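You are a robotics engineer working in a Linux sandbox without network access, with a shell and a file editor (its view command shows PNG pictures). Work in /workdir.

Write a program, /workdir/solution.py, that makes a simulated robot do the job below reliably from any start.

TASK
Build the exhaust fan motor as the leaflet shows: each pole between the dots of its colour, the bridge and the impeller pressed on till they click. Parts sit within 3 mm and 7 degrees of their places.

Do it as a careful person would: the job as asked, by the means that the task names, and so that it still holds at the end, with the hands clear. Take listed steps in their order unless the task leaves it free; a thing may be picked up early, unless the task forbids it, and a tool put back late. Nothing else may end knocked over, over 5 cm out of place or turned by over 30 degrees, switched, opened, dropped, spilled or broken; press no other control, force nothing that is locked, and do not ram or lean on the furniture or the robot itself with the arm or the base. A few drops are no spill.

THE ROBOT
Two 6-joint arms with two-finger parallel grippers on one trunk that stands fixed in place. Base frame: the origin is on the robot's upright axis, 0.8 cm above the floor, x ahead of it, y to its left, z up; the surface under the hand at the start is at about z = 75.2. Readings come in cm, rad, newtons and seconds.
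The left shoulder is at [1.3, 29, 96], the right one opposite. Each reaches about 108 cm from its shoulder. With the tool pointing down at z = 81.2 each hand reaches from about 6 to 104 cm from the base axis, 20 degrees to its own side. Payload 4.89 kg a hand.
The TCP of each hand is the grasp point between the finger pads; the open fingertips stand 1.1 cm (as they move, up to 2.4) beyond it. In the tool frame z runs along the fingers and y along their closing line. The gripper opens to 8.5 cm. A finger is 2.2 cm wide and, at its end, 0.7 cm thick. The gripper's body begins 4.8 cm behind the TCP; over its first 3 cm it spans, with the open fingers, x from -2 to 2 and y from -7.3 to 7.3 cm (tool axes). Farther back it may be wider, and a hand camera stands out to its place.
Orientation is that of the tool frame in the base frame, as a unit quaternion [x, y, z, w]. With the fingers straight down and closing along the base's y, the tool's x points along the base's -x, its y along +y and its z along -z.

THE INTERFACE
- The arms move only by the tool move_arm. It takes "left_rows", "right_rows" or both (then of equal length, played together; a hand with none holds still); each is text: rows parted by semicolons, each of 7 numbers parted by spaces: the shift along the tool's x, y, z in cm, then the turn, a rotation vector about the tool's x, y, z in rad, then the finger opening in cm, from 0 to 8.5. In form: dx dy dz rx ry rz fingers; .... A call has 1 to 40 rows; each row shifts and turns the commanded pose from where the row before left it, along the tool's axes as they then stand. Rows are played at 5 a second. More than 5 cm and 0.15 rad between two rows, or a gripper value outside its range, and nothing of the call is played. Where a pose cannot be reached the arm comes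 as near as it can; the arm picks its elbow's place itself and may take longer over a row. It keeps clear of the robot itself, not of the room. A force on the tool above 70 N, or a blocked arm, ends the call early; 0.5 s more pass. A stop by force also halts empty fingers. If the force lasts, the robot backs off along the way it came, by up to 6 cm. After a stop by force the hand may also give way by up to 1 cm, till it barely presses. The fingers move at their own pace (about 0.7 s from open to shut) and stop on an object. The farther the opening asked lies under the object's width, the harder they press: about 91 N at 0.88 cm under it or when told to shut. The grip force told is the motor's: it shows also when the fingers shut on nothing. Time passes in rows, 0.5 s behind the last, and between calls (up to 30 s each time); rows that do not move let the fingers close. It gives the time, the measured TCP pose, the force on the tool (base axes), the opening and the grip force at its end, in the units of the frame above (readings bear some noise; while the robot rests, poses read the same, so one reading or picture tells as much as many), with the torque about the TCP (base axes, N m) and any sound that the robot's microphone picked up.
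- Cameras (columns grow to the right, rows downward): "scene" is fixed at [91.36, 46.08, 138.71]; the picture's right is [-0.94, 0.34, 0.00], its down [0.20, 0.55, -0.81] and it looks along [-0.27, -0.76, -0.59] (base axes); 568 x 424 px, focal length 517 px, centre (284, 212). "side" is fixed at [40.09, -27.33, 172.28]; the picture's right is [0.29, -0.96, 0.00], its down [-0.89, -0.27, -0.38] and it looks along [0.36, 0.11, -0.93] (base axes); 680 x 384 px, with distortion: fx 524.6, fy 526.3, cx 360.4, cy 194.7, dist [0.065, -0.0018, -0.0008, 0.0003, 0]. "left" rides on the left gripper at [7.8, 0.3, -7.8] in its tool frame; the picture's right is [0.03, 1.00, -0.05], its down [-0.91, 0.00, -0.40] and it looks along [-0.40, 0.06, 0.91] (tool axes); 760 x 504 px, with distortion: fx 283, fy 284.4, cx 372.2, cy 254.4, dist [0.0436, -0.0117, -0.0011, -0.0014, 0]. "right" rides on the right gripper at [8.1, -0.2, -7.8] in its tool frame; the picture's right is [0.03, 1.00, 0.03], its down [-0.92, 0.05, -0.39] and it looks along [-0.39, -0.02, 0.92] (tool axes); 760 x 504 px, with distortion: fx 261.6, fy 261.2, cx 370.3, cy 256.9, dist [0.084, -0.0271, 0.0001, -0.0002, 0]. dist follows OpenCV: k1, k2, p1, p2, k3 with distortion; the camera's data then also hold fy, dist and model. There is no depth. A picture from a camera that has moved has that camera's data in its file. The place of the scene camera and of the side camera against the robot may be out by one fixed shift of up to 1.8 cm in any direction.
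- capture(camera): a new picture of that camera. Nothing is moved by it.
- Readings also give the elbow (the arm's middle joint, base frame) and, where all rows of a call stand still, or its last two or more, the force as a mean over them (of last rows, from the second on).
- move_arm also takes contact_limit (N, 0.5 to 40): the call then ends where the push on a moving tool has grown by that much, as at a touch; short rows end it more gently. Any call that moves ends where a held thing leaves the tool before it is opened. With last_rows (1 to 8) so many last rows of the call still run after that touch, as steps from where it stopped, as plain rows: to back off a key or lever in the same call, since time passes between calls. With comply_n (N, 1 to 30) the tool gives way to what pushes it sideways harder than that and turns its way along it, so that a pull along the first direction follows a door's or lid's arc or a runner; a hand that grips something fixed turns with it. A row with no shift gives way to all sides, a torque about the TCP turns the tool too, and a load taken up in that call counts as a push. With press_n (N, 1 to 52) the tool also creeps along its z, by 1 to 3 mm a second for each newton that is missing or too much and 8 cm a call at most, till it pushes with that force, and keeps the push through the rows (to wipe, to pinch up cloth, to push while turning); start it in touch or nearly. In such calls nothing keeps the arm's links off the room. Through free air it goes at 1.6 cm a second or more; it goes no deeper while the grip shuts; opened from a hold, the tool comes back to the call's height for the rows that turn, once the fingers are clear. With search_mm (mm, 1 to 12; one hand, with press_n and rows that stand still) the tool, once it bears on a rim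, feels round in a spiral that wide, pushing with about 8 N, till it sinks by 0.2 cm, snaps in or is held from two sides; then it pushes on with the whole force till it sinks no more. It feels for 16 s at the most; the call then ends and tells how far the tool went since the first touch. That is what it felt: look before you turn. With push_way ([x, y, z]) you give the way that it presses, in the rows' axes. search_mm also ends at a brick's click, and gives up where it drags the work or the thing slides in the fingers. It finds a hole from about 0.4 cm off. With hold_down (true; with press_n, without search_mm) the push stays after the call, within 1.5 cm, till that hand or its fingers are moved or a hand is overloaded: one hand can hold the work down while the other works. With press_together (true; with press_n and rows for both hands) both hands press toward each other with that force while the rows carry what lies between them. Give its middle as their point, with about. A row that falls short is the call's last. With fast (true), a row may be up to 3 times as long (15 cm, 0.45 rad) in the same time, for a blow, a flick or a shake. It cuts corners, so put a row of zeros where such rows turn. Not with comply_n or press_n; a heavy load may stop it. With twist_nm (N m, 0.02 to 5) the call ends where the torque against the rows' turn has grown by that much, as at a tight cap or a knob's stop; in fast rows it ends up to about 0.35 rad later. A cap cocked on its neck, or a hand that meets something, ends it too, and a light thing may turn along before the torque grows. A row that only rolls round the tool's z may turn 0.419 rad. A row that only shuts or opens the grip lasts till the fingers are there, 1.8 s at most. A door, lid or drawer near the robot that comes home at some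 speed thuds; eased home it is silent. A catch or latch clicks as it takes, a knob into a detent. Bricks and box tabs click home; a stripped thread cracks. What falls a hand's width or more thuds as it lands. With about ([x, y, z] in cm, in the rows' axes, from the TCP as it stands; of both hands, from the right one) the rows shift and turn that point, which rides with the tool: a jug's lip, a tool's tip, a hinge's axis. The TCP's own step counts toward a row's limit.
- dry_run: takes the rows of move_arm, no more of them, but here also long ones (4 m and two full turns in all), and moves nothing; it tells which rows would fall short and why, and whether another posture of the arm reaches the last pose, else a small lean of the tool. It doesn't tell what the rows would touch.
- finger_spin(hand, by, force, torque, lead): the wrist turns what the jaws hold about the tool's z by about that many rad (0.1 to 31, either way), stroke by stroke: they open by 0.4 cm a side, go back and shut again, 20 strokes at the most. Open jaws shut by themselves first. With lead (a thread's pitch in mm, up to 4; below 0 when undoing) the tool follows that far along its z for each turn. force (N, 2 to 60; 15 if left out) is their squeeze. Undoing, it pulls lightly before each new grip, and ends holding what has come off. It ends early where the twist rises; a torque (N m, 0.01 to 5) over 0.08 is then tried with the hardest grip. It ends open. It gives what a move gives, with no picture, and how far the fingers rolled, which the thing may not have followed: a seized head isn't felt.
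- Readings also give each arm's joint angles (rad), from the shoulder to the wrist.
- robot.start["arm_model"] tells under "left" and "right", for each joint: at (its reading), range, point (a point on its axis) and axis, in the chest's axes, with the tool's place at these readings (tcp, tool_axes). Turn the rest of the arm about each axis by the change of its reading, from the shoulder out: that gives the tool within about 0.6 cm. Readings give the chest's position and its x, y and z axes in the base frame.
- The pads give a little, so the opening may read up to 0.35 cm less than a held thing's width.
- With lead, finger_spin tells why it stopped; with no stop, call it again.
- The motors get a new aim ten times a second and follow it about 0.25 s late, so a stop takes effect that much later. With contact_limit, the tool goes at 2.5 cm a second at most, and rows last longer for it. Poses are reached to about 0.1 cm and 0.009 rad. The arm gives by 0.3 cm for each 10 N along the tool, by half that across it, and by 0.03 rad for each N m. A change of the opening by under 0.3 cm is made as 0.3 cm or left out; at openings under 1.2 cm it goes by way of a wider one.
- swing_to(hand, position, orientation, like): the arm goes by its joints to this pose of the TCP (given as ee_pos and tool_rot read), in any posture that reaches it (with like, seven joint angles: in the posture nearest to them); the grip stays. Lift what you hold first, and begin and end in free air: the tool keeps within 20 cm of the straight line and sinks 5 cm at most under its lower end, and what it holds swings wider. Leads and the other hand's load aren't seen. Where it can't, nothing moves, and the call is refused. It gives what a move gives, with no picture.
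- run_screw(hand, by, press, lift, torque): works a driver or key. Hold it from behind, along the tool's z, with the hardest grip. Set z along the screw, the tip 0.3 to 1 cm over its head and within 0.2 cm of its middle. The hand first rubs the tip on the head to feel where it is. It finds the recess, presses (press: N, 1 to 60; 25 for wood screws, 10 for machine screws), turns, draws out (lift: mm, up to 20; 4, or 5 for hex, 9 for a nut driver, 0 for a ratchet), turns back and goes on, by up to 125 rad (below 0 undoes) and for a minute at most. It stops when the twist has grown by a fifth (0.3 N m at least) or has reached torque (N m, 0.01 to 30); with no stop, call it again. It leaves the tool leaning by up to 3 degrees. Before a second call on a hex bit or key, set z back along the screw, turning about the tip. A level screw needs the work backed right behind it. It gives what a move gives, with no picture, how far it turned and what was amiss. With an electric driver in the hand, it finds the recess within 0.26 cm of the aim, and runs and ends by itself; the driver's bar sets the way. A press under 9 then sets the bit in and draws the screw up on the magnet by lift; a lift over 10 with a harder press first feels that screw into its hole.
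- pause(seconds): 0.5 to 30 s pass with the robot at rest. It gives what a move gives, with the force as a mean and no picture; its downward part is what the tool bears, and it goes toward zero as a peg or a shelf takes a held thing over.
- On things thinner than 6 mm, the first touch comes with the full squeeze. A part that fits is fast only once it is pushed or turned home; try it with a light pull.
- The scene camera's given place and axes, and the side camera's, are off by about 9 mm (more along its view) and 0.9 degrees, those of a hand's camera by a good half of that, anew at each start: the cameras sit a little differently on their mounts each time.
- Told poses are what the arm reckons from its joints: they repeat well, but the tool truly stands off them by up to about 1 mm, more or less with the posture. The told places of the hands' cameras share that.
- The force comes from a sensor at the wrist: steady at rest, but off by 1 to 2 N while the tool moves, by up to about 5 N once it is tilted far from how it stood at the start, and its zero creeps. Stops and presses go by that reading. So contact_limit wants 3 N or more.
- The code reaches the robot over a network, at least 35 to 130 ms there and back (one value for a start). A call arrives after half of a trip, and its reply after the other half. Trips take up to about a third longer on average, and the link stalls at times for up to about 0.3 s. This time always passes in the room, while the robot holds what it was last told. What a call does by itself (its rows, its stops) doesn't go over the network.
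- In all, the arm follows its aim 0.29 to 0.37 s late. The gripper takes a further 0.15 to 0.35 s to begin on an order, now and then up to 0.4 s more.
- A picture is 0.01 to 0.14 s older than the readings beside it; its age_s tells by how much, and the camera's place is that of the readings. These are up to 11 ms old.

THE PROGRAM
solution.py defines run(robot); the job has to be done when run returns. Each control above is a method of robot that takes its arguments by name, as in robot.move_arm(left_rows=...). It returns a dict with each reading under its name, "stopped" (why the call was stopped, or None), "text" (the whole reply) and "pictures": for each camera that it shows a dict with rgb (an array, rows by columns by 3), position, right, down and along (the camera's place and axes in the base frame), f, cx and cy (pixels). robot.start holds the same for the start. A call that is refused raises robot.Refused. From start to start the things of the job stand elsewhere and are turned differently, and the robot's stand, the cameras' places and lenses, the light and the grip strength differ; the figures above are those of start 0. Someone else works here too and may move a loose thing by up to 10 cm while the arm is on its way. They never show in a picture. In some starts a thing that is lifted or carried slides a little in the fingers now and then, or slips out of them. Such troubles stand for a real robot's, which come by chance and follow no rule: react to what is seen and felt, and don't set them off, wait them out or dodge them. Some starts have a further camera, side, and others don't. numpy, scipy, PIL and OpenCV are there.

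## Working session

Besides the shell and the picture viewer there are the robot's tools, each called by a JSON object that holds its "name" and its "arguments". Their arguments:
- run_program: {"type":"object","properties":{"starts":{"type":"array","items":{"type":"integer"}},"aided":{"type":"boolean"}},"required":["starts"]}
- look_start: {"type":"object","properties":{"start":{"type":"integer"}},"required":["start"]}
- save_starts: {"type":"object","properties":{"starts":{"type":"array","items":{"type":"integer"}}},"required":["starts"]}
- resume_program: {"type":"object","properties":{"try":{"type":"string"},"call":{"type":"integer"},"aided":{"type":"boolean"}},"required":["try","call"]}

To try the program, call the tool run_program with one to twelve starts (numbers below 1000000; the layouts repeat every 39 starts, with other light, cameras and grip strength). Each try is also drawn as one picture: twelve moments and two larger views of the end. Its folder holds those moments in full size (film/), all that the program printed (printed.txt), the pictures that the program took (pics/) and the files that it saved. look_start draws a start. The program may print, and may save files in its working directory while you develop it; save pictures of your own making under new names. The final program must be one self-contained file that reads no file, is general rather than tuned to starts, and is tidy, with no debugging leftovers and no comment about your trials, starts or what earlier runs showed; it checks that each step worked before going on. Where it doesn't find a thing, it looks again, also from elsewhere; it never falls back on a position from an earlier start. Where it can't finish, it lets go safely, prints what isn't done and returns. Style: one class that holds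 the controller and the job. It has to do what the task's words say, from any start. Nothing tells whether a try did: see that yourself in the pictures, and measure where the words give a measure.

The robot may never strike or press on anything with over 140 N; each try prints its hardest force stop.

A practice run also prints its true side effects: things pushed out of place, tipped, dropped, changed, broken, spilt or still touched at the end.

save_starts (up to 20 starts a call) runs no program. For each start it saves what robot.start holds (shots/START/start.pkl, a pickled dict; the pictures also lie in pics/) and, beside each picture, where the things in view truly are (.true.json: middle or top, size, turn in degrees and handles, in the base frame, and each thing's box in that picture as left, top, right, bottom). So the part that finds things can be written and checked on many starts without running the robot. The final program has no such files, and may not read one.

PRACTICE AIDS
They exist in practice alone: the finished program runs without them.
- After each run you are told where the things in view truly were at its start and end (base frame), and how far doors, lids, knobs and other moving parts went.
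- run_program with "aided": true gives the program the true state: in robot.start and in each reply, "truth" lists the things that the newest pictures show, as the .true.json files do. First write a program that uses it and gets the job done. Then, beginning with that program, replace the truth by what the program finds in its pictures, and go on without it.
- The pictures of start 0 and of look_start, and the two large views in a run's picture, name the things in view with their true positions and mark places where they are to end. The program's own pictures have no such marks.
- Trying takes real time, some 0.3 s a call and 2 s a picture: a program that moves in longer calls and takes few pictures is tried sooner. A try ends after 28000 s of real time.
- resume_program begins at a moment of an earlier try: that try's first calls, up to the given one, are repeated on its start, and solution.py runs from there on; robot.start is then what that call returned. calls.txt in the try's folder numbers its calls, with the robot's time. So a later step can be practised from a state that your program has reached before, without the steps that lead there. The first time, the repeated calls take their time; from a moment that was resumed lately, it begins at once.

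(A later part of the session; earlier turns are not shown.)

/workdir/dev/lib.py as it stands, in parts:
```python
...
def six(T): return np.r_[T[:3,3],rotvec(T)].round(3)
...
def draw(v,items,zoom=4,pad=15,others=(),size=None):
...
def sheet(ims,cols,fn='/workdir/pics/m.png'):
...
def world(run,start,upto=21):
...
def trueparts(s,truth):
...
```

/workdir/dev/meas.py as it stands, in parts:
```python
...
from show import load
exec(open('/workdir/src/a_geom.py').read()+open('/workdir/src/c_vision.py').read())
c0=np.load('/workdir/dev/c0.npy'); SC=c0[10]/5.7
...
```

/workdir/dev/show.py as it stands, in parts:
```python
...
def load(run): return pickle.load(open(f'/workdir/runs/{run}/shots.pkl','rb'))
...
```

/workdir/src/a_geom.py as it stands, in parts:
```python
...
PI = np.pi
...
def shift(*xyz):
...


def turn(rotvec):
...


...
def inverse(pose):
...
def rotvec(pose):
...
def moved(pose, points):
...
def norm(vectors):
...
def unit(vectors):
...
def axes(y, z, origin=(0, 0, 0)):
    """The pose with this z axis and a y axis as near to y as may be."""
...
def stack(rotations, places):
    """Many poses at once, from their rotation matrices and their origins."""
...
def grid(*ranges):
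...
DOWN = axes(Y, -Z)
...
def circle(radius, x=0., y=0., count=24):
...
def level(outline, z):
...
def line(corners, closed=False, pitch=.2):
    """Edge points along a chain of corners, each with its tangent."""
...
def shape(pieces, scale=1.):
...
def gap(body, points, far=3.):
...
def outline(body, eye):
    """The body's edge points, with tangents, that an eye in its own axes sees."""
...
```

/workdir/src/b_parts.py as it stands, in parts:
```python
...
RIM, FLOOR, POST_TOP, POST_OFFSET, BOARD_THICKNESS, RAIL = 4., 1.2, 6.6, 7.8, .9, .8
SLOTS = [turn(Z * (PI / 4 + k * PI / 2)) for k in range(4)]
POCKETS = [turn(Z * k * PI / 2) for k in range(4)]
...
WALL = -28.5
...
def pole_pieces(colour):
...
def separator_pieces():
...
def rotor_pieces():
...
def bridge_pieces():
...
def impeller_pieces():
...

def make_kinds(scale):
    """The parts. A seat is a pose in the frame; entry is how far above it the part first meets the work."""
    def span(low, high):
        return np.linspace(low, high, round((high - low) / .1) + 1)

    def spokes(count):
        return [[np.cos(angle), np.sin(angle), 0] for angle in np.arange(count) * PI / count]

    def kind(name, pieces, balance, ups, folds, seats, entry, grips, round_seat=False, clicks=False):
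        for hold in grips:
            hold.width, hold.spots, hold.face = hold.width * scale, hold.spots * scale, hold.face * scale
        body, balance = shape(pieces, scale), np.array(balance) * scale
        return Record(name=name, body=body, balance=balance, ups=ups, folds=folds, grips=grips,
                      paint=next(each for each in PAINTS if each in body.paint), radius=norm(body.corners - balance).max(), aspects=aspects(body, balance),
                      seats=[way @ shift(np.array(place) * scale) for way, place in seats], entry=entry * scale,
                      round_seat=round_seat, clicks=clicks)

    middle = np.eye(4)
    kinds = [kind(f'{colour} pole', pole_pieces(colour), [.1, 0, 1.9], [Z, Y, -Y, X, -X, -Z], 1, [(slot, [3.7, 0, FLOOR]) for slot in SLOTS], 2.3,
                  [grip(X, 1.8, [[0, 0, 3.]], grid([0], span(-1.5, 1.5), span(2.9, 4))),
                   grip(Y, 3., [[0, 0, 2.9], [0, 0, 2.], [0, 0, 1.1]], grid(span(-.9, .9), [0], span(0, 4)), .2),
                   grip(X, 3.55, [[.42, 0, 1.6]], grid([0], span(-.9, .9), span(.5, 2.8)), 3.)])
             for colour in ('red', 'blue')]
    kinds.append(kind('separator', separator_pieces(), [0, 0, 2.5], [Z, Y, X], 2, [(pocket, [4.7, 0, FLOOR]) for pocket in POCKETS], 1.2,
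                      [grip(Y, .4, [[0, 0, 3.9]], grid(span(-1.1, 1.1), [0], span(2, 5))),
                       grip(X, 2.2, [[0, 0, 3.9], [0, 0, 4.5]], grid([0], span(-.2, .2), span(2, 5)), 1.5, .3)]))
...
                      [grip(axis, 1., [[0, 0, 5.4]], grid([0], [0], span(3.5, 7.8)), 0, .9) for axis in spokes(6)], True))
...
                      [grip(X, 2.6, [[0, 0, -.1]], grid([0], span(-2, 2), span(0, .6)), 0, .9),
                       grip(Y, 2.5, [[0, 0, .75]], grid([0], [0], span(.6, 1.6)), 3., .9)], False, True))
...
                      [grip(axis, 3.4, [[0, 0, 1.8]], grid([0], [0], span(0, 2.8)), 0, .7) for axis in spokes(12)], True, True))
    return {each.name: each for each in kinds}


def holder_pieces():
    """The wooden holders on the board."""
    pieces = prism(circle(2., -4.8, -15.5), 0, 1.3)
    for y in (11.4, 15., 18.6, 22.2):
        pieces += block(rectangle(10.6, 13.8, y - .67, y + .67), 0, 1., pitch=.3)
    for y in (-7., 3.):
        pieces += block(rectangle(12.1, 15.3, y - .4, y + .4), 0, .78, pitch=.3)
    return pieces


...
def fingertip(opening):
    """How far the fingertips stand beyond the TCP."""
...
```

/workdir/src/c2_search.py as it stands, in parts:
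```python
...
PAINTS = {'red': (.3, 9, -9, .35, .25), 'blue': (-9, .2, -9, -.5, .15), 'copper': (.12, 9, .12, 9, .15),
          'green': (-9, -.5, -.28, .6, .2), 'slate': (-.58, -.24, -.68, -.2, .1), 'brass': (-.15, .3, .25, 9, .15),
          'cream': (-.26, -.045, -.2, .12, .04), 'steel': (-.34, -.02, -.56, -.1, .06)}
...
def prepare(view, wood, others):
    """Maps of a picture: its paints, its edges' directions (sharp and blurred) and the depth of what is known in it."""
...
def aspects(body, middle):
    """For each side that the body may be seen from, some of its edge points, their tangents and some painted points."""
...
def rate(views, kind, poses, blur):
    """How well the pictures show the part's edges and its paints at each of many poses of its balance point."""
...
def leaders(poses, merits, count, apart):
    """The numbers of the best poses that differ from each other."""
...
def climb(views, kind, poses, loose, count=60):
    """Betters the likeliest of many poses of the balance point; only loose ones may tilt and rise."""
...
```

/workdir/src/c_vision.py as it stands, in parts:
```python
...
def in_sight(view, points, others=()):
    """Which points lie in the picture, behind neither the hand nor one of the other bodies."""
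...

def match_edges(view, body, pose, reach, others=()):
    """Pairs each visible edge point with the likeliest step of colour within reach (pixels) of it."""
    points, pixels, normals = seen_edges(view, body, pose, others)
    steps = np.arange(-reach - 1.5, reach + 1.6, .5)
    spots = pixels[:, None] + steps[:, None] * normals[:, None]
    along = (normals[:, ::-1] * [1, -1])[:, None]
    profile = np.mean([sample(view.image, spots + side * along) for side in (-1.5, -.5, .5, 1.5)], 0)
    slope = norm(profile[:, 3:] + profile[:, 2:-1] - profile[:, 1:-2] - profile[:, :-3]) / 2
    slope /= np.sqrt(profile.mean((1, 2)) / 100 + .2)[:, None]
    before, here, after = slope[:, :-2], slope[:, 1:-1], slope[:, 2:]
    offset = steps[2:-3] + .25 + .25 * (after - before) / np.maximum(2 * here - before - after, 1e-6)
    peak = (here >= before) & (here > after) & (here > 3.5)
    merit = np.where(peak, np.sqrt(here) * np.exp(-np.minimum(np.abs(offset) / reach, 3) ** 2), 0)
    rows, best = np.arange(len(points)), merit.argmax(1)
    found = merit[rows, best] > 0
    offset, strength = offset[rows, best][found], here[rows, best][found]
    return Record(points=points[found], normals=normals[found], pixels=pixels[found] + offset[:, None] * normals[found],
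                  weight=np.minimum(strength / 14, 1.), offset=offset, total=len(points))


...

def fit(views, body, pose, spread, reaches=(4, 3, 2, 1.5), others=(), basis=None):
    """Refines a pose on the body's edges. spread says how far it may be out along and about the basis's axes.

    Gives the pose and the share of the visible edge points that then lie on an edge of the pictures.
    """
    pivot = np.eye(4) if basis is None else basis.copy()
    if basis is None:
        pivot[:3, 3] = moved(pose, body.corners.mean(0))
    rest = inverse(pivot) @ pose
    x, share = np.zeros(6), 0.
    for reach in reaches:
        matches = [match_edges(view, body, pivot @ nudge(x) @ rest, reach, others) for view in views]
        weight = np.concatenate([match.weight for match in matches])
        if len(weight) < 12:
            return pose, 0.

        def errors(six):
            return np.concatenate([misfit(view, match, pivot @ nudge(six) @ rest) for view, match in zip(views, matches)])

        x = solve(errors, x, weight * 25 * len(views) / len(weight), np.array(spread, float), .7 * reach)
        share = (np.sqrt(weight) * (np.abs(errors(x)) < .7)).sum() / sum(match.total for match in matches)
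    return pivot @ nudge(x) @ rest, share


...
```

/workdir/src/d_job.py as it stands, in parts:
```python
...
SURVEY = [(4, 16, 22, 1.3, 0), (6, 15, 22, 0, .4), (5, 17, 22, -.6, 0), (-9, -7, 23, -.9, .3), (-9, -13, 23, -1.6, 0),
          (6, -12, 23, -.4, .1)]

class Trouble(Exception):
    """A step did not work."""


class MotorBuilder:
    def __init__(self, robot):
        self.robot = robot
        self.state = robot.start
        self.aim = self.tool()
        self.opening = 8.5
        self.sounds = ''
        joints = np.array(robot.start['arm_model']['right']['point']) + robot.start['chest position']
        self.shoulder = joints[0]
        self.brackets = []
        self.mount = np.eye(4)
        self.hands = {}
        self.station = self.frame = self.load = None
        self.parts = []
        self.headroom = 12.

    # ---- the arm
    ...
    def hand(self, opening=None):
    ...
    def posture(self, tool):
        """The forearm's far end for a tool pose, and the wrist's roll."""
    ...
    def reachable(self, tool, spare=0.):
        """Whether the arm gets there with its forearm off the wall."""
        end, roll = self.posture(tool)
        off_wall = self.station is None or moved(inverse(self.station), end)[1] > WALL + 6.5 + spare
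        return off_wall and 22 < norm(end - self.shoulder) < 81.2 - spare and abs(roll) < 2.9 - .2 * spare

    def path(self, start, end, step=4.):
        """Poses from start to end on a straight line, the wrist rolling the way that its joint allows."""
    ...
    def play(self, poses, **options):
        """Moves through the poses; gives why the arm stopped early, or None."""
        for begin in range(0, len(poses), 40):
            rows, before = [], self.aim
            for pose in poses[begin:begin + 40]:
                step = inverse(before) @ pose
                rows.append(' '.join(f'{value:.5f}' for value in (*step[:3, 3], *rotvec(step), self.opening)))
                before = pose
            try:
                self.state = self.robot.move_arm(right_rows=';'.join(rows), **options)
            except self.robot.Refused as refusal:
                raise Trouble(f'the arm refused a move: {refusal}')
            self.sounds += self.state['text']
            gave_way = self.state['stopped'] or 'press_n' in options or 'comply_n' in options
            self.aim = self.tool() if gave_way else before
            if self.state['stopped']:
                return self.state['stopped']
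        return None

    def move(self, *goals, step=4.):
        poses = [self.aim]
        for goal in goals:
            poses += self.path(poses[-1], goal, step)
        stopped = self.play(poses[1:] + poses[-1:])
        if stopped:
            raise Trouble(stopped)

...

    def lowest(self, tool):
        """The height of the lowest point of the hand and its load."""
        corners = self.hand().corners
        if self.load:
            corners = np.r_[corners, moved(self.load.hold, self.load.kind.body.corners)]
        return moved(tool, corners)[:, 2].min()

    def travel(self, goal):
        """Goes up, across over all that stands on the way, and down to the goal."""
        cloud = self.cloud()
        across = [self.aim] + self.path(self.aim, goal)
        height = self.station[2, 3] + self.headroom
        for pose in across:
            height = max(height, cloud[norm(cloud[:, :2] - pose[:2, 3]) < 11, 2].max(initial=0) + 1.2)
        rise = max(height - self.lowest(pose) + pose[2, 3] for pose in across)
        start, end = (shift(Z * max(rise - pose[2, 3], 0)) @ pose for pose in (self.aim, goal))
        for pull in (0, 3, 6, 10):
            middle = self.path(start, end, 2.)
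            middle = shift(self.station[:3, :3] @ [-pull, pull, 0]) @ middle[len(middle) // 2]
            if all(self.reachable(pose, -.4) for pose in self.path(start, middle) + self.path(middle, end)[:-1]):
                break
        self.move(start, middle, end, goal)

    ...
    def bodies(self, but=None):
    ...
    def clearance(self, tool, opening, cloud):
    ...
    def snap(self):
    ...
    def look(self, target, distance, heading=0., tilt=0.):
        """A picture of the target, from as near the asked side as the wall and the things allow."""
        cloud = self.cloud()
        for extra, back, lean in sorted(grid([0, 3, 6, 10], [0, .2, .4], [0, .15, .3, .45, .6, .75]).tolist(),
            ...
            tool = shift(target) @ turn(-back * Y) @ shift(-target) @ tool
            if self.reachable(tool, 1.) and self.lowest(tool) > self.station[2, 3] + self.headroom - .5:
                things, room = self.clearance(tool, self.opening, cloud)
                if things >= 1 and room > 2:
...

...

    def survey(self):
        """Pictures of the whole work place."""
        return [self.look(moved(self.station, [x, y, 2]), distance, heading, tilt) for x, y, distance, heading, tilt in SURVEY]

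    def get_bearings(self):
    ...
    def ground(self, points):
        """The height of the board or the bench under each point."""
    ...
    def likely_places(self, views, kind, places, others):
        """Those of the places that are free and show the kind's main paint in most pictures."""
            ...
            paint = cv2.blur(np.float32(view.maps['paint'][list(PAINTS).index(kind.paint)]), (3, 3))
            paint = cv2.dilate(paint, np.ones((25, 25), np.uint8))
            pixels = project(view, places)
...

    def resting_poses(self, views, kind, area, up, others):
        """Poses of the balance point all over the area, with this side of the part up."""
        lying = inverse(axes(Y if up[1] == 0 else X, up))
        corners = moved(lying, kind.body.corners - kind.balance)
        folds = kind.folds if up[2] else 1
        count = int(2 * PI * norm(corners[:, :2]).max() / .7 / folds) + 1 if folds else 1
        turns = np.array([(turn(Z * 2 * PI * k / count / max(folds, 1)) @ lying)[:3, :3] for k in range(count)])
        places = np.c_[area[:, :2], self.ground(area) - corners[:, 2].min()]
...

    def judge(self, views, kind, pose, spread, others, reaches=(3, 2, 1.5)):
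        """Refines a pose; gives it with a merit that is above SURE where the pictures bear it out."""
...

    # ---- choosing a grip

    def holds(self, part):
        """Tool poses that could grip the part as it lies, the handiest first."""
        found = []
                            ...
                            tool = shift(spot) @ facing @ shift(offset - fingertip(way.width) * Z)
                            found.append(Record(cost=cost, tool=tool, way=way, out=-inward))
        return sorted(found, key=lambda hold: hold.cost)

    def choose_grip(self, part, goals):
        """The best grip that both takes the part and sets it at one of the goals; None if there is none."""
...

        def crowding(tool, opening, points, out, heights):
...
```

```bash
cd /workdir; python3 - <<'EOF'
s=open('src/d_job.py').read()
a=s.index("    def judge(self"); b=s.index("    # ---- choosing a grip"); c=s.index("    def choose_grip(self")
s=s[:a]+'''    def loose_poses(self, views, kind, area, others, count=250000):
        """Poses of the balance point at any height and slant, as of a part that leans on something or sticks in a seat."""
        places = np.vstack([level(area[:, :2], self.station[2, 3] + z) for z in np.arange(-.3, 11, .6)])
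        places = self.likely_places(views, kind, places, others)
        random = np.random.default_rng(0)
        places = random.choice(places, count) + random.uniform(-.3, .3, (count, 3)) if len(places) else area[:1]
        seated = [shift(z * Z) @ self.frame @ seat @ turn(Z * angle) @ shift(kind.balance) for seat in kind.seats
                  for z in np.arange(0, kind.entry + .5, .3) for angle in np.arange(0, 1.3 if kind.round_seat else .1, .1)]
        return np.r_[stack(Rotation.from_quat(random.normal(size=(len(places), 4))).as_matrix(), places), seated]

    def judge(self, views, kind, pose, others, spread=FREE):
        """Refines a pose; gives it with a merit that tells how well the pictures bear it out."""
        pose, share = fit(views, kind.body, pose, spread, others)
        middle = np.array([pose @ shift(kind.balance)])
        rivals = [each for each in self.kinds.values() if each.name.split()[-1] == kind.name.split()[-1]]
        paints = {each.name: rate(views, each, middle, 1.)[1, 0] for each in rivals}
        taken = any(gap(body, moved(inverse(place), middle[:, :3, 3])) < .15 for body, place in others[1:])
        possible = not taken and max(paints, key=paints.get) == kind.name
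        return Record(pose=pose, merit=possible * share * min(.5 + 2 * paints[kind.name], 1))

    def find(self, kind, views):
        """The best match for a further part of this kind in the pictures."""
        area, others = moved(self.station, WORK_AREA), self.bodies()
        for view in views:
            prepare(view, self.wood, others)

        def best_of(poses, loose, count):
            return [self.judge(views, kind, pose @ shift(-kind.balance), others)
                    for pose in (climb(views, kind, poses, loose, 20 * count)[:count] if len(poses) else [])]

        found = [each for up in kind.ups for each in best_of(self.resting_poses(views, kind, area, up, others), False, 3)]
        if not any(each.merit > SURE for each in found):
            found += best_of(self.loose_poses(views, kind, area, others), True, 12)
        best = max(found, key=lambda each: each.merit)
        twins = [self.judge(views, kind, best.pose @ twin, others) for twin in kind.twins]
        return max([best] + twins, key=lambda each: each.merit)

    def missing(self):
        """The kinds of which a part is unaccounted for, once for each such part."""
        return [kind for kind in self.kinds.values()
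                for _ in range(len(self.seats_for(kind)) - sum(part.kind is kind for part in self.parts))]

    def take_stock(self, views):
        """Checks the loose parts that the pictures show, and looks in them for those that aren't where they were."""
        for part in [part for part in self.parts if part.seat is None]:
            body, others = part.kind.body, self.bodies(part)
            showing = [view for view in views if shown_share(view, body, part.pose, others) > .6
                       and norm((view.pose - part.pose)[:3, 3]) < 30]
            if showing:
                pose, share = fit(showing, body, part.pose, FREE if len(showing) > 1 else LEVEL, others)
                if share < FAIR:
                    self.forget(part)
                elif len(showing) > 1:
                    part.pose = pose
        for kind in self.missing():
            found = self.find(kind, views)
            if found.merit > FAIR + .05:
                self.parts.append(Record(kind=kind, pose=found.pose, seat=self.seat_of(kind, found.pose), clicked=False, misses=0))

    def forget(self, part):
        self.parts = [each for each in self.parts if each is not part]
        self.last_seen = np.r_[moved(part.pose, part.kind.balance)[:2], self.station[2, 3] + 2]

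    def round_up(self):
        """Looks for missing parts: where one was last seen, then all over the work place."""
        views = []
        if self.missing() and self.last_seen is not None:
            views += [self.look(self.last_seen, 22, heading, tilt) for heading, tilt in ((-1.2, 0), (0, .3), (1.2, 0))]
            self.take_stock(views)
        if self.missing():
            self.take_stock(views + self.survey(self.random.uniform(-.6, .6)))

    def examine(self, part):
        """Measures a part from close by, from two sides."""
        middle, side = moved(part.pose, part.kind.balance), np.copysign(.8, self.posture(self.aim)[1])
        swing = self.random.uniform(-.5, .5) * bool(part.misses)
        self.opening = 7.
        self.take_stock([self.look(middle, 13 + part.kind.radius / 2, heading + swing, 0) for heading in (-side, side)])
        if not any(each is part for each in self.parts):
            raise Trouble(f'the {part.kind.name} is no longer where it was')

'''+s[b:c]+'''    def crowding(self, tool, opening, cloud, heights, wanted):
        """The price of having the hand here and on the way out from here; infinite where it touches something."""
        things, room = np.min([self.clearance(backed(tool, height), opening, cloud) for height in heights], 0)
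        return np.inf if min(things, room) < .04 else 20 * max(wanted - things, 0) ** 2

    def within_reach(self, tool):
        return tool[2, 2] < -.55 and self.reachable(tool, .6) and self.reachable(backed(tool, 5))

    def choose_goal(self, hold, width, goals, cloud, limit=np.inf):
        """The price and the best of the goals for a part that has the pose hold in the tool's axes."""
        ends = [(goal, goal.pose @ inverse(hold)) for goal in goals]
        ends = [(goal.cost + .15 * abs(self.posture(end)[1]) + 2 * (1 + end[2, 2]), goal, end)
                for goal, end in ends if self.within_reach(end)]
        best = np.inf, None
        for price, goal, end in sorted(ends, key=lambda entry: entry[0]):
            if price < min(limit, best[0]):
                price += self.crowding(end, width + .5, cloud, (0,), .4)
                best = min(best, (price, goal), key=lambda entry: entry[0])
        return best

    def choose_grip(self, part, goals):
        """The best grip that both takes the part and sets it at one of the goals; None if there is none."""
        cloud, body = self.cloud(part), part.kind.body
        own = moved(part.pose, np.r_[body.skin, body.edges[:, :3]])
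        near_start = cloud[norm(cloud - part.pose[:3, 3]) < 22]
        best = Record(cost=np.inf)
        for hold in self.holds(part):
            tool, width = hold.tool, hold.way.width
            if hold.cost > best.cost - .3:
                break
            if not self.within_reach(tool) or gap(self.hand(width + .3), moved(inverse(tool), own), .2) < .08:
                continue
            cost, opening = min((self.crowding(tool, width + play, near_start, (0, 1.5), .6) + price, width + play)
                                for play, price in ((1.2, 0), (.6, .3)))
            cost += hold.cost + .15 * abs(self.posture(tool)[1])
            if cost < best.cost:
                price, goal = self.choose_goal(inverse(tool) @ part.pose, width, goals, cloud, best.cost - cost)
                if cost + price < best.cost:
                    best = Record(cost=cost + price, tool=tool, way=hold.way, opening=opening, goal=goal)
        return best if best.cost < np.inf else None

    # ---- where parts go

    def seats_for(self, kind):
        return [seat for seat in range(len(kind.seats)) if 'pole' not in kind.name or self.slot_colours[seat] in kind.name]

    def open_seats(self, kind):
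        taken = [part.seat for part in self.parts if part.kind is kind]
        return [seat for seat in self.seats_for(kind) if seat not in taken]

    def seat_goals(self, kind):
        count = 12 if kind.round_seat else kind.folds
        return [Record(seat=seat, pose=self.frame @ kind.seats[seat] @ turn(Z * k * 2 * PI / count) @ way, cost=0., entry=kind.entry)
                for seat in self.open_seats(kind) for k in range(count) for way in kind.ways_up]

    def rest_goals(self, part, better):
        """Poses on a free spot to set the part down in; if better, only ones that are upright or nearer to it."""
        kind, cloud = part.kind, self.cloud(part)
        spots = moved(self.station, grid([-19, -21], [4, 10, -2, 16], [0]))
        spot = max(spots, key=lambda each: min(norm((cloud - each)[:, :2]).min(), kind.radius + 4))
        goals = []
        for up, angle in ((up, angle) for up in kind.ups for angle in np.arange(12) * PI / 6):
            if up[2] == 1 or up[2] > part.pose[2, 2] + .3 or not better:
                pose = turn(Z * angle) @ lying(up)
                middle, lowest = moved(pose, kind.balance), moved(pose, kind.body.corners)[:, 2].min()
                pose = shift(*(spot - middle)[:2], self.ground(spot) - lowest) @ pose
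                goals += [Record(seat=None, pose=pose @ way, cost=3 * (1 - up[2]), entry=.7) for way in kind.ways_up]
        return goals

    def seat_of(self, kind, pose):
        """The open seat in which a part with this pose sits (or waits for its click), or None."""
        for goal in self.seat_goals(kind):
            off = moved(pose, kind.balance) - moved(goal.pose, kind.balance)
            angle = norm((pose - goal.pose)[:3, 2]) if kind.round_seat else norm(rotvec(inverse(goal.pose) @ pose))
            if norm(off[:2]) < .24 and -.3 < off[2] < (CLICK_TRAVEL if kind.clicks else .2) and angle < .1:
                return goal.seat
        return None

    # ---- handling a part

    def holding(self):
        return abs(self.state['right_grip_width'] - self.load.width) < .22

    def take(self, part, grip):
        kind, others = part.kind, self.bodies(part)
        hold = inverse(grip.tool) @ part.pose
        self.opening = grip.opening
        tips = moved(grip.tool, grid([-1.1, 1.1], [-self.opening / 2, self.opening / 2], [fingertip(self.opening)]))
        rise = moved(part.pose, kind.body.corners)[:, 2].max() + .9 - tips[:, 2].min()
        self.travel(backed(grip.tool, rise))
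        pose, share = fit([self.snap()], kind.body, part.pose, LEVEL, others)
        if share < FAIR or norm((pose - part.pose)[:3, 3]) > .35:
            raise Trouble(f'the {kind.name} has been moved')
        tool = pose @ inverse(hold)
        self.feel(backed(tool, rise - .5), tool, step=.4)
        if norm((self.tool() - tool)[:3, 3]) > .45:
            raise Trouble(f'the fingers met something on the way to the {kind.name}')
        self.fingers(grip.way.width - grip.way.squeeze)
        part.width = self.state['right_grip_width']
        if abs(part.width - grip.way.width) > .25 or self.state['right_grip_force'] < 4:
            raise Trouble(f'the fingers did not get the {kind.name}')
        part.hold, self.load = inverse(self.tool()) @ pose, part
        self.move(shift(1.5 * Z) @ self.aim, step=.6)

    def measure_hold(self, view):
        """Finds how the load sits in the fingers, also if it has slid."""
        part, others, pads = self.load, self.bodies(), view.tool @ shift(1.8 * Z)
        kind = part.kind
        pose, share = fit([view], kind.body, view.tool @ part.hold, PINCHED, others, pads)
        prepare(view, self.wood, others)
        x, z, angle = grid(np.arange(-1.5, 1.6, .15), np.arange(-1.2, 2.5, .15), np.arange(-.9, .91, .05)).T
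        slides = stack(Rotation.from_rotvec(np.outer(angle, Y)).as_matrix(), np.c_[x, 0 * x, z])
        tried = pads @ slides @ inverse(pads) @ view.tool @ part.hold @ shift(kind.balance)
        share += .06
        for start in tried[leaders(tried, np.dot([1, .45], rate([view], kind, tried, 1.)), 4, .4)]:
            slid = fit([view], kind.body, start @ shift(-kind.balance), PINCHED, others, pads)
            pose, share = max((pose, share), slid, key=lambda entry: entry[1])
        if share < FAIR:
            raise Trouble(f'the {kind.name} was not made out between the fingers')
        part.hold = inverse(view.tool) @ pose

    def line_up(self, goal, goals):
        """Brings the load just over the goal, by sight. Gives the goal that it can reach and that goal's pose as seen."""
        part = self.load
        for attempt in range(4):
            over = shift((goal.entry + .9) * Z) @ goal.pose @ inverse(part.hold)
            if norm((over - self.aim)[:2, 3]) < 1 and norm(rotvec(inverse(over) @ self.aim)) < .1:
                self.move(over, step=1.)
            else:
                self.travel(over)
            view, before = self.snap(), part.hold
            self.measure_hold(view)
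            corners = part.kind.body.corners
            if norm(moved(before, corners) - moved(part.hold, corners)).max() < .5:
                break
            cloud = self.cloud()
            goal = (self.choose_goal(part.hold, part.width, [goal], cloud)[1]
                    or self.choose_goal(part.hold, part.width, goals, cloud)[1])
            if not goal:
                raise Trouble(f'the {part.kind.name} slid too far in the fingers')
        others = self.bodies()[1:] + [(part.kind.body, view.tool @ part.hold)]
        frame, share = fit([view], self.frame_body, self.frame, [.08, .08, .04, .002, .002, .004], others)
        seen = frame @ inverse(self.frame) @ goal.pose if share > FAIR and goal.seat is not None else goal.pose
        self.move(shift((goal.entry + .35) * Z) @ seen @ inverse(part.hold))
        return goal, seen

    def height_over(self, pose):
        """How far the load still is above this pose."""
        return (moved(self.tool() @ self.load.hold, self.load.kind.balance) - moved(pose, self.load.kind.balance))[2]

    def press(self, force, **options):
        self.play([self.aim] * 6, press_n=force, push_way=(-self.aim[2, :3]).tolist(), **options)

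    def clicked(self):
        return any(sound in self.sounds for sound in ('snap', 'click'))

    def put(self, goal, goals):
        """Lowers the load into the goal till it bears, presses it home if it clicks, and lets it go."""
        part, kind = self.load, self.load.kind
        for attempt in range(4):
            goal, seat = self.line_up(goal, goals)
            clicks = kind.clicks and goal.seat is not None
            slack, self.sounds = CLICK_TRAVEL if clicks else .3, ''
            self.feel(shift(-.4 * Z) @ seat @ inverse(part.hold), step=.15)
            if self.height_over(seat) > slack and goal.seat is not None and attempt:
                self.press(9, search_mm=1 + attempt)
            if self.height_over(seat) <= slack:
                break
            self.move(shift((goal.entry + .6 - self.height_over(seat)) * Z) @ self.aim, step=.5)
        else:
            raise Trouble(f'the {kind.name} does not go in')
        for force in (10, 18, 26, 33) if clicks else ():
            if not self.clicked() and self.height_over(seat) > -.2:
                self.press(force)
        part.clicked = clicks and self.clicked()
        self.release()

    def release(self):
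        part, self.load = self.load, None
        part.pose, self.aim = self.tool() @ part.hold, self.tool()
        self.fingers(part.width + .5)
        self.move(backed(self.aim, 5.5), step=1.2)

    def check_seated(self, part):
        """Looks whether the part sits in its seat, from a second side if one picture leaves a doubt."""
        pose, share = fit([self.snap()], part.kind.body, part.pose, [.15, .15, .1, .04, .04, .05], self.bodies(part))
        part.pose = pose
        if share < SURE or self.seat_of(part.kind, pose) is None:
            self.examine(part)
        part.seat = self.seat_of(part.kind, part.pose)
        if part.seat is None:
            raise Trouble(f'the {part.kind.name} does not sit right')

    def press_home(self, part):
        """Pushes with the fingertips on a part that lies on its seat, till it clicks."""
        height, self.opening = part.kind.clicks
        tool = shift(moved(part.pose, height * self.scale * Z) + fingertip(self.opening) * Z) @ axes(self.station[:3, 1], -Z)
        self.travel(backed(tool, 4))
        self.sounds = ''
        if not self.feel(backed(tool, -.6), step=.3):
            raise Trouble(f'the {part.kind.name} was not felt on its seat')
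        for force in (20, 35, 45, 52):
            if not self.clicked():
                self.press(force)
        part.clicked = self.clicked()
        self.move(backed(self.aim, 5), step=1.2)
        if not part.clicked:
            part.seat = None
            raise Trouble(f'the {part.kind.name} did not click')

    def advance(self, kinds):
        """Brings one part of these kinds into its seat, or into a pose from which it can go there."""
        for part in self.parts:
            if part.kind in kinds and part.kind.clicks and part.seat is not None:
                return self.press_home(part)
        self.round_up()
        plans = [(part, self.choose_grip(part, self.seat_goals(part.kind)) or self.choose_grip(part, self.rest_goals(part, True)))
                 for part in self.parts if part.kind in kinds and part.seat is None]
        if not plans:
            raise Trouble(f'no further {kinds[0].name.split()[-1]} was found')
        part, _ = min(plans, key=lambda plan: (plan[1].cost + 9 * (plan[1].goal.seat is None) if plan[1] else 99) + plan[0].misses)
        self.examine(part)
        part.misses += 1
        for goals in (self.seat_goals(part.kind), self.rest_goals(part, True)):
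            grip = self.choose_grip(part, goals)
            if grip:
                self.take(part, grip)
                self.put(grip.goal, goals)
                return None if grip.goal.seat is None else self.check_seated(part)
        raise Trouble(f'the {part.kind.name} cannot be gripped as it lies')

    def free_hand(self):
        """After a setback: sets down what is still held, and lifts the open hand clear."""
        part = self.load
        if not part:
            self.fingers(max(self.opening, self.state['right_grip_width'] + .5 * (self.state['right_grip_force'] > 4)))
            return self.move(backed(self.aim, np.clip(self.station[2, 3] + 14 - self.lowest(self.aim), 0, 6)), step=1.5)
        self.move(shift(3 * Z) @ self.aim, step=1.)
        goals = self.rest_goals(part, False)
        goal = self.choose_goal(part.hold, part.width, goals, self.cloud())[1]
        pose = goal.pose if goal else shift((goals[0].pose - self.aim @ part.hold)[:3, 3]) @ self.aim @ part.hold
        self.travel(shift(5 * Z) @ pose @ inverse(part.hold))
        self.feel(shift(-9 * Z) @ self.aim, step=.25)
        return self.release()

    def undone(self, kinds):
        """What is left to do for these kinds of part, in words."""
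        left = [f'{len(self.open_seats(kind))} x {kind.name} not in place' for kind in kinds if self.open_seats(kind)]
        return left + [f'{part.kind.name} not clicked on' for part in self.parts
                       if part.kind in kinds and part.kind.clicks and part.seat is not None and not part.clicked]

    def recover(self):
        for _ in range(3):
            try:
                return self.free_hand()
            except Trouble as trouble:
                print(f'While freeing the hand: {trouble}.')
        raise Trouble('the hand could not be freed')

    def assemble(self):
        self.take_stock(self.get_bearings())
        for step in STEPS:
            kinds, setbacks = [self.kinds[name] for name in step], 0
            for _ in range(20):
                if not self.undone(kinds) or setbacks > 8:
                    break
                try:
                    self.advance(kinds)
                except Trouble as trouble:
                    print(f'Setback: {trouble}.')
                    setbacks += 1
                    self.recover()
            if self.undone(kinds):
                raise Trouble('a step could not be finished')

    def build(self):
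        try:
            self.assemble()
        except Trouble as trouble:
            print(f'Stopped: {trouble}.')
        try:
            if self.kinds and not self.load:
                self.travel(self.station @ shift(-20, 8, 26) @ DOWN)
        except Trouble as trouble:
            print(f'The hand did not get back: {trouble}.')
        left = self.undone(list(self.kinds.values())) if self.kinds else ['nothing is built']
        print('Not done: ' + '; '.join(left) + '.' if left else 'The motor is built.')
'''
s=s.replace('''

class Trouble(''','''STEPS = [('red pole', 'blue pole'), ('separator',), ('rotor',), ('bridge',), ('impeller',)]
WORK_AREA = grid(np.arange(-28, 18, .6), np.arange(-27, 28, .6), [0])
CLICK_TRAVEL = .7
# Shares of a body's edges that a picture has to bear out.
FAIR, SURE = .42, .66
# How far a pose may be out: of any part, of one known to rest, and of one between the pads (in the tool's axes).
FREE, LEVEL, PINCHED = [.2, .2, .1, .04, .04, .1], [.12, .12, .02, .004, .004, .03], [.25, .1, .2, .03, .08, .03]


def backed(tool, distance):
    """The tool drawn back as steeply upward as the plane of its pads allows."""
    return shift(distance * unit(Z - tool[2, 1] * tool[:3, 1])) @ tool


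def lying(up):
    """A turn that brings this axis of a part upward."""
    return inverse(axes(X if up[1] else Y, up))


class Trouble(''')
s=s.replace('''        lying = inverse(axes(Y if up[1] == 0 else X, up))
        corners = moved(lying, kind''','''        corners = moved(lying(up), kind''').replace("@ lying)[:3, :3]","@ lying(up))[:3, :3]").replace("np.ones((25, 25)","np.ones((33, 33)")
s=s.replace("tool=tool, way=way, out=-inward))","tool=tool, way=way))")
s=s.replace('''    def survey(self):
        """Pictures of the whole work place."""
        return [self.look(moved(self.station, [x, y, 2]), distance, heading, tilt) for x, y, distance, heading, tilt in SURVEY]''','''    def survey(self, swing=0.):
        """Pictures of the whole work place."""
        self.opening = 8.5
        return [self.look(moved(self.station, [x, y, 2]), distance, heading + swing, tilt) for x, y, distance, heading, tilt in SURVEY]''')
s=s.replace("self.headroom - .5","self.headroom() - .5").replace("+ self.headroom\n","+ self.headroom()\n").replace("        self.headroom = 12.\n","        self.kinds = {}\n        self.random = np.random.default_rng(0)\n").replace("self.frame = self.load = None","self.frame = self.room = self.load = self.last_seen = None")
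s=s.replace('''    def travel(self, goal):''','''    def headroom(self):
        """How high the hand keeps over the board: over any part, while one is unaccounted for."""
        return 11.5 if self.missing() else 5.

    def travel(self, goal):''')
s=s.replace('''        """Whether the arm gets there with its forearm off the wall."""
        end, roll = self.posture(tool)
        off_wall = self.station is None or moved(inverse(self.station), end)[1] > WALL + 6.5 + spare
        return off_wall and''','''        """Whether the arm gets there with its forearm off the wall, the leaflet and the work."""
        end, roll = self.posture(tool)
        x, y, z = moved(inverse(self.station), end)
        clear = y > WALL + 6.5 + spare and z > 14 and x < 9 + .6 * z
        return clear and''')
s=s.replace('''            self.sounds += self.state['text']
''','''            self.sounds += ''.join(line for line in self.state['text'].splitlines() if line.startswith('heard'))
''')
s=s.replace('''            if self.state['stopped']:
                return self.state['stopped']
''','''            if self.load and not self.holding():
                part, self.load = self.load, None
                part.pose = self.tool() @ part.hold
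                self.forget(part)
                raise Trouble(f'the {part.kind.name} slipped out of the fingers')
            if self.state['stopped']:
                return self.state['stopped']
''')
a=s.index("    def move(self, *goals"); b=s.index("    def lowest(self")
s=s[:a]+'''    def route(self, goals, step):
        poses = [self.aim]
        for goal in goals:
            poses += self.path(poses[-1], goal, step)
        return poses[1:]

    def move(self, *goals, step=4.):
        stopped = self.play(self.route(goals, step) + [goals[-1]])
        if stopped:
            raise Trouble(stopped)

    def feel(self, *goals, step):
        """Moves through the goals till something is touched; tells whether it was."""
        return bool(self.play(self.route(goals, step), contact_limit=5.))

    def fingers(self, opening):
        self.opening = float(np.clip(opening, 0, 8.5))
        self.play([self.aim] * 4)

'''+s[b:]
s=s.replace("part.kind in kinds","part.kind.name in names")
s=s.replace("def advance(self, kinds)","def advance(self, names)").replace("{kinds[0].name.split()[-1]}","{names[0].split()[-1]}")
s=s.replace('''    def undone(self, kinds):
        """What is left to do for these kinds of part, in words."""
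''','''    def undone(self, names):
        """What is left to do for these kinds of part, in words."""
        kinds = [self.kinds[name] for name in names]
''').replace("kinds, setbacks = [self.kinds[name] for name in step], 0","setbacks = 0").replace("self.undone(kinds)","self.undone(step)").replace("self.advance(kinds)","self.advance(step)").replace("self.undone(list(self.kinds.values()))","self.undone(self.kinds)")
open('src/d_job.py','w').write(s)

s=open('src/c_vision.py').read()
s=s.replace("def fit(views, body, pose, spread, reaches=(4, 3, 2, 1.5), others=(), basis=None):","def fit(views, body, pose, spread, others, basis=None):").replace("for reach in reaches:","for reach in (4, 3, 2, 1.5):")
s=s.replace('''def match_edges(''','''def shown_share(view, body, pose, others):
    """How much of the body's near side the picture shows."""
    return in_sight(view, moved(pose, outline(body, moved(inverse(pose), view.pose[:3, 3]))[:, :3]), others).mean()


def match_edges(''')
open('src/c_vision.py','w').write(s)

s=open('src/c2_search.py').read()
s=s.replace("'slate': (-.58, -.24, -.68, -.2, .1), 'brass': (-.15, .3, .25, 9, .15),","'brass': (-.15, .3, .25, 9, .15), 'slate': (-.58, -.24, -.68, -.2, .1),")
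open('src/c2_search.py','w').write(s)

s=open('src/b_parts.py').read()
a=s.index("def make_kinds"); b=s.index("def holder_pieces")
s=s[:a]+'''def make_kinds(scale):
    """The kinds of part.

    ups: the axes that may point up at rest; folds: how often it repeats round its z (0: round); seats: its poses in the
    frame; entry: how far above a seat it first meets the work; twins: turns after which it looks much the same;
    ways_up: turns after which it is the same; clicks: the height and the opening at which the fingertips press it home.
    """
    def span(low, high):
        return np.linspace(low, high, round((high - low) / .1) + 1)

    def flip(axis, height):
        return shift(height * scale * Z) @ turn(PI * axis) @ shift(-height * scale * Z)

    def kind(name, pieces, balance, ups, folds, seats, entry, grips, twins=(), ways_up=(), round_seat=False, clicks=None):
        for way in grips:
            way.width, way.spots, way.face = way.width * scale, way.spots * scale, way.face * scale
        body, balance = shape(pieces, scale), np.array(balance) * scale
        return Record(name=name, body=body, balance=balance, ups=ups, folds=folds, grips=grips, twins=twins, clicks=clicks,
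                      seats=[way @ shift(np.array(place) * scale) for way, place in seats], entry=entry * scale,
                      ways_up=[np.eye(4), *ways_up], round_seat=round_seat, radius=norm(body.corners - balance).max(),
                      paint=next(each for each in PAINTS if each in body.paint), aspects=aspects(body, balance))

    middle, spokes = np.eye(4), level(circle(1.)[:12], 0)
    kinds = [kind(f'{colour} pole', pole_pieces(colour), [.1, 0, 1.9], [Z, Y, -Y, X, -X, -Z], 1,
                  [(slot, [3.7, 0, FLOOR]) for slot in SLOTS], 2.3,
                  [grip(X, 1.8, [[0, 0, 3.]], grid([0], span(-1.5, 1.5), span(2.9, 4))),
                   grip(Y, 3., [[0, 0, 2.9], [0, 0, 2.], [0, 0, 1.1]], grid(span(-.9, .9), [0], span(0, 4)), .2),
                   grip(X, 3.55, [[.42, 0, 1.6]], grid([0], span(-.9, .9), span(.5, 2.8)), 3.)],
                  twins=[flip(axis, 2) for axis in (X, Y, Z)]) for colour in ('red', 'blue')]
    kinds.append(kind('separator', separator_pieces(), [0, 0, 2.5], [Z, Y, X], 2,
                      [(pocket, [4.7, 0, FLOOR]) for pocket in POCKETS], 1.2,
                      [grip(Y, .4, [[0, 0, 3.9], [0, 0, 1.1]], grid(span(-1.1, 1.1), [0], span(0, 5))),
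                       grip(X, 2.2, [[0, 0, z] for z in (3.9, 4.5, 1.1, .5)], grid([0], span(-.2, .2), span(0, 5)), 1.5, .45)],
                      ways_up=[flip(X, 2.5)]))
    kinds.append(kind('rotor', rotor_pieces(), [0, 0, 2.7], [Z, X], 0, [(middle, [0, 0, .6])], 2.1,
                      [grip(axis, 1., [[0, 0, 5.4]], grid([0], [0], span(3.5, 7.8)), 0, .9) for axis in spokes], round_seat=True))
    kinds.append(kind('bridge', bridge_pieces(), [0, 0, .4], [Z, X], 2, [(middle, [0, 0, POST_TOP])], 3.8,
                      [grip(X, 2.6, [[0, 0, -.1]], grid([0], span(-2, 2), span(0, .6)), 0, .9),
                       grip(Y, 2.5, [[0, 0, .75]], grid([0], [0], span(.6, 1.6)), 3., .9)], clicks=(.58, 4.5)))
    kinds.append(kind('impeller', impeller_pieces(), [0, 0, 1.2], [Z, -Z], 5, [(middle, [0, 0, 8.5])], 1.9,
                      [grip(axis, 3.4, [[0, 0, 1.9]], grid([0], [0], span(0, 2.8)), 0, .7) for axis in spokes],
                      round_seat=True, clicks=(2.76, 0.)))
    return {each.name: each for each in kinds}


'''+s[b:]
open('src/b_parts.py','w').write(s)
EOF
cat > src/z_run.py <<'EOF'


def run(robot):
    MotorBuilder(robot).build()
EOF
cd dev; cat > t8.py <<'EOF'
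from lib import *
def desc(s,p,g):
    if not g: return 'NONE'
    e=g.goal.pose@inverse(p.pose)@g.tool
    return f"c{g.cost:.1f} w{g.way.width:.1f} o{g.opening:.1f} tip{moved(inverse(p.pose)@g.tool,2.3*Z).round(1)} t{np.degrees(np.arccos(-g.tool[2,2])):.0f}/{np.degrees(np.arccos(-e[2,2])):.0f} r{s.posture(g.tool)[1]:.1f}/{s.posture(e)[1]:.1f}"
if __name__=='__main__':
  for st in map(int,sys.argv[1:]):
    s,V=world(7,st); t=time.time(); s.take_stock(V); print(st,'missing',[k.name for k in s.missing()],f'{time.time()-t:.0f}s')
    for step in STEPS:
        while True:
            t=time.time(); pl=[(p,s.choose_grip(p,s.seat_goals(p.kind))) for p in s.parts if p.kind.name in step and p.seat is None]
            if not pl: break
            p,g=min(pl,key=lambda x:x[1].cost if x[1] else 99)
            if not g or g.cost>1.6: print('  ',p.kind.name,desc(s,p,g),f'{time.time()-t:.0f}s')
            if not g: g=Record(goal=s.seat_goals(p.kind)[0])
            p.pose,p.seat=g.goal.pose,g.goal.seat
EOF
export OMP_NUM_THREADS=1; python3 t8.py 2 31 12 35 29 > /tmp/a 2>&1 & python3 t8.py 3 23 24 18 10; wait; cat /tmp/a
```

```text
3 missing [] 43s
   rotor c4.1 w1.0 o2.2 tip[-0.6 -0.2  5.3] t40/56 r-0.7/-0.9 2s
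   impeller c2.5 w3.3 o4.5 tip[-0.  -0.1  1.6] t16/16 r1.3/-0.1 0s
23 missing [] 50s
   separator c2.4 w0.4 o1.6 tip[0.8 0.  4. ] t8/8 r0.4/-0.1 34s
   separator c3.5 w0.4 o1.0 tip[-0.9  0.   4.5] t8/9 r0.1/1.3 41s
   rotor c3.2 w1.0 o2.2 tip[-0.6 -0.   5.6] t36/54 r0.1/-0.3 2s
   impeller c2.7 w3.5 o4.7 tip[-0.1 -0.1  1.7] t22/22 r1.2/-0.1 0s
24 missing ['separator'] 41s
   impeller c2.5 w3.4 o4.6 tip[-0.  -0.1  1.6] t16/16 r1.1/-0.2 0s
18 missing [] 47s
   impeller c2.5 w3.3 o4.5 tip[-0.  -0.1  1.6] t16/16 r1.1/-0.2 0s
10 missing ['separator'] 93s
   separator NONE 2s
   impeller c2.7 w3.5 o4.7 tip[-0.1 -0.1  1.6] t22/22 r1.3/-0.1 0s
Still running in the background as job /tmp/bash_jobs.1000/91335ff10bde (pid 2693).
```

```bash
cd /workdir/dev; kill -- -$(cat /tmp/bash_jobs.1000/91335ff10bde/pid); cat /tmp/a; cat > t9.py <<'EOF'
from lib import *
import cProfile,pstats
st=int(sys.argv[1]); s,V=world(7,st)
f=s.find
def find(k,v):
    t=time.time(); r=f(k,v); print(k.name,six(inverse(s.station)@r.pose),round(r.merit,2),f'{time.time()-t:.0f}s'); return r
s.find=find
cProfile.run('s.take_stock(V)','/tmp/p'); pstats.Stats('/tmp/p').sort_stats('tottime').print_stats(6)
sheet([draw(V[i],[(p.kind.body,p.pose) for p in s.parts if p.kind.name=='separator'],size=500,pad=50) for i in(4,5,6)],3)
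EOF
OMP_NUM_THREADS=1 python3 t9.py 24 | grep -v '^$'; cat /tmp/bash_jobs.1000/91335ff10bde/rc
```

```text
2 missing [] 39s
   separator c2.5 w0.4 o1.0 tip[-0.4 -0.   4. ] t8/8 r-0.0/1.4 4s
   bridge c5.8 w2.5 o3.7 tip[0.4 0.  0.8] t8/8 r-0.2/-0.2 0s
   impeller c2.4 w3.4 o4.6 tip[-0.  -0.1  1.6] t16/16 r1.2/-0.2 0s
31 missing [] 51s
   separator NONE 76s
   rotor NONE 2s
   impeller c2.4 w3.5 o4.7 tip[-0.  -0.1  1.6] t16/16 r1.1/-0.2 0s
12 missing [] 32s
   separator NONE 34s
   impeller c2.5 w3.3 o4.5 tip[-0.  -0.1  1.5] t16/16 r1.2/-0.1 0s
35 missing [] 50s
   separator c5.3 w0.4 o1.0 tip[-0.2 -0.   4.5] t16/16 r0.1/1.4 30s
   impeller c2.4 w3.5 o4.7 tip[-0.  -0.1  1.6] t16/16 r1.1/-0.2 0s
29 missing [] 53s
   separator NONE 1s
   impeller c2.4 w3.5 o4.7 tip[-0.1 -0.1  1.6] t16/16 r1.3/0.0 0s
red pole [-7.028 20.79  -0.025  0.002 -0.002  2.351] 0.7 4s
red pole [ 3.715 20.719 -0.009 -0.008 -0.01   2.533] 0.68 3s
blue pole [-4.794 14.547 -0.039  0.003 -0.004  1.287] 0.75 4s
blue pole [-0.103 15.838 -0.022  0.004 -0.002  0.825] 0.72 4s
separator [13.77  19.824 -0.023  0.003 -0.005  0.215] 0.78 2s
separator [ 9.894 16.023 -0.023  0.002 -0.005 -0.033] 0.77 2s
separator [10.95  12.224 -0.009  0.005 -0.008  0.02 ] 0.75 2s
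separator [12.272  2.234  0.458  1.107 -1.595  1.522] 0.39 9s
rotor [ -4.735 -15.309   0.091  -0.004  -0.002   0.041] 0.69 6s
bridge [13.399 -1.977  0.791  0.001 -0.006 -0.001] 0.85 2s
impeller [  6.594 -17.552   0.019  -0.002   0.      0.631] 0.87 1s
Mon Jan  4 22:22:53 2027    /tmp/p
         12866307 function calls (12866241 primitive calls) in 40.751 seconds
   Ordered by: internal time
   List reduced from 277 to 6 due to restriction <6>
   ncalls  tottime  percall  cumtime  percall filename:lineno(function)
      455   17.331    0.038   23.454    0.052 <string>:603(rate)
   374256    3.225    0.000    3.225    0.000 {method 'reduce' of 'numpy.ufunc' objects}
    38540    2.795    0.000    5.034    0.000 <string>:170(hidden)
    74140    2.570    0.000    3.217    0.000 <string>:389(project)
    57189    2.116    0.000    2.116    0.000 {method 'take' of 'numpy.ndarray' objects}
     5840    1.126    0.000   10.855    0.002 <string>:447(match_edges)
0bash: kill: (-2693) - No such process
```

View /workdir/pics/m.png

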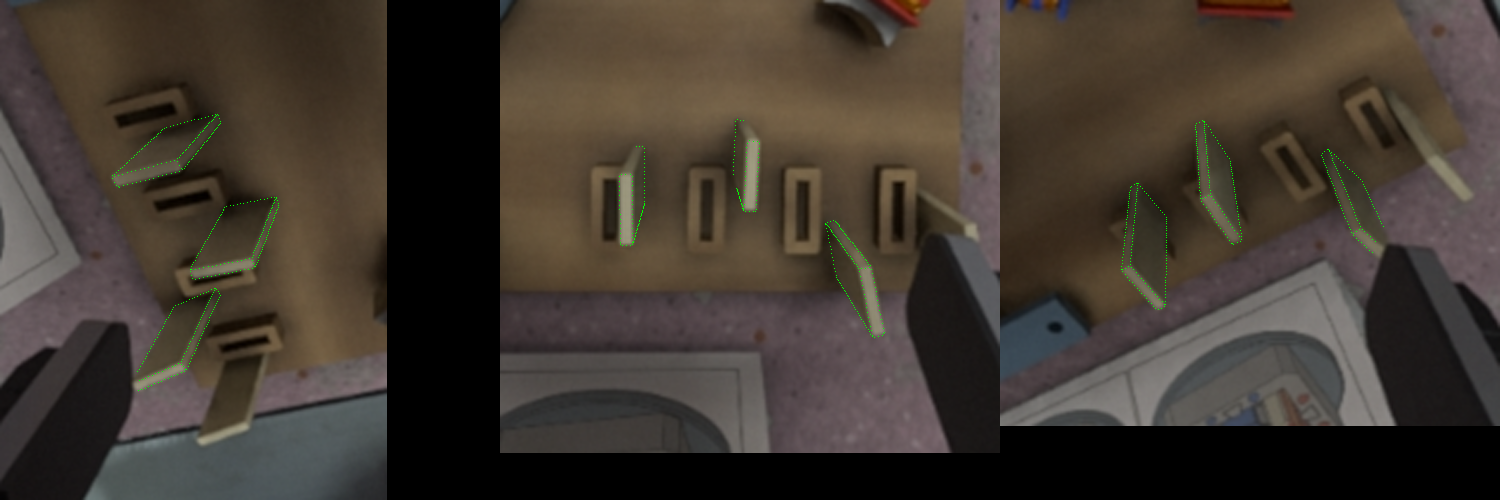

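```bash
cd /workdir/dev; cat > t10.py <<'EOF'
from lib import *
for st in map(int,sys.argv[1:]):
    s,V=world(7,st); P=trueparts(s,pickle.load(open(f'../runs/007_start{st}/cal.pkl','rb'))['truth']); k=s.kinds['separator']
    for p in P:
        if p.kind is not k: continue
        s.parts=[q for q in P if q is not p]; others=s.bodies()
        for v in V: prepare(v,s.wood,others)
        R=s.resting_poses(V,k,moved(s.station,WORK_AREA),Z,others); m=moved(p.pose,k.balance); d=norm(R[:,:3,3]-m)
        r=np.dot([1,.45],rate(V,k,R,3.)); j=s.judge(V,k,p.pose,others)
        C=climb(V,k,R,False,60); dc=norm(C[:,:3,3]-m)
        print(st,len(R),'nearest',d.min().round(2),'rank',np.argmax(d[np.argsort(-r)]<.6),'climb rank',np.argmax(dc<.3) if dc.min()<.3 else None,round(j.merit,2),rate(V,k,np.array([j.pose@shift(k.balance)]),1.).ravel())
EOF
export OMP_NUM_THREADS=1; python3 t10.py 24 10 29
```

```text
24 4940 nearest 0.3 rank 1 climb rank 3 0.8 [0.478 0.485]
24 4940 nearest 0.3 rank 0 climb rank 1 0.83 [0.489 0.727]
24 4940 nearest 0.18 rank 0 climb rank 1 0.77 [0.519 0.597]
24 4940 nearest 0.24 rank 0 climb rank 0 0.75 [0.515 0.748]
10 9108 nearest 0.31 rank 0 climb rank 2 0.73 [0.4   0.524]
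10 9102 nearest 0.17 rank 1 climb rank 3 0.72 [0.351 0.623]
10 9102 nearest 0.25 rank 0 climb rank 0 0.84 [0.526 0.592]
10 9084 nearest 0.42 rank 0 climb rank 2 0.62 [0.398 0.552]
29 9522 nearest 0.24 rank 0 climb rank 5 0.86 [0.449 0.503]
29 9504 nearest 0.11 rank 0 climb rank 4 0.82 [0.465 0.672]
29 9504 nearest 0.26 rank 0 climb rank 0 0.77 [0.531 0.611]
29 9510 nearest 0.13 rank 0 climb rank 1 0.77 [0.496 0.625]
```

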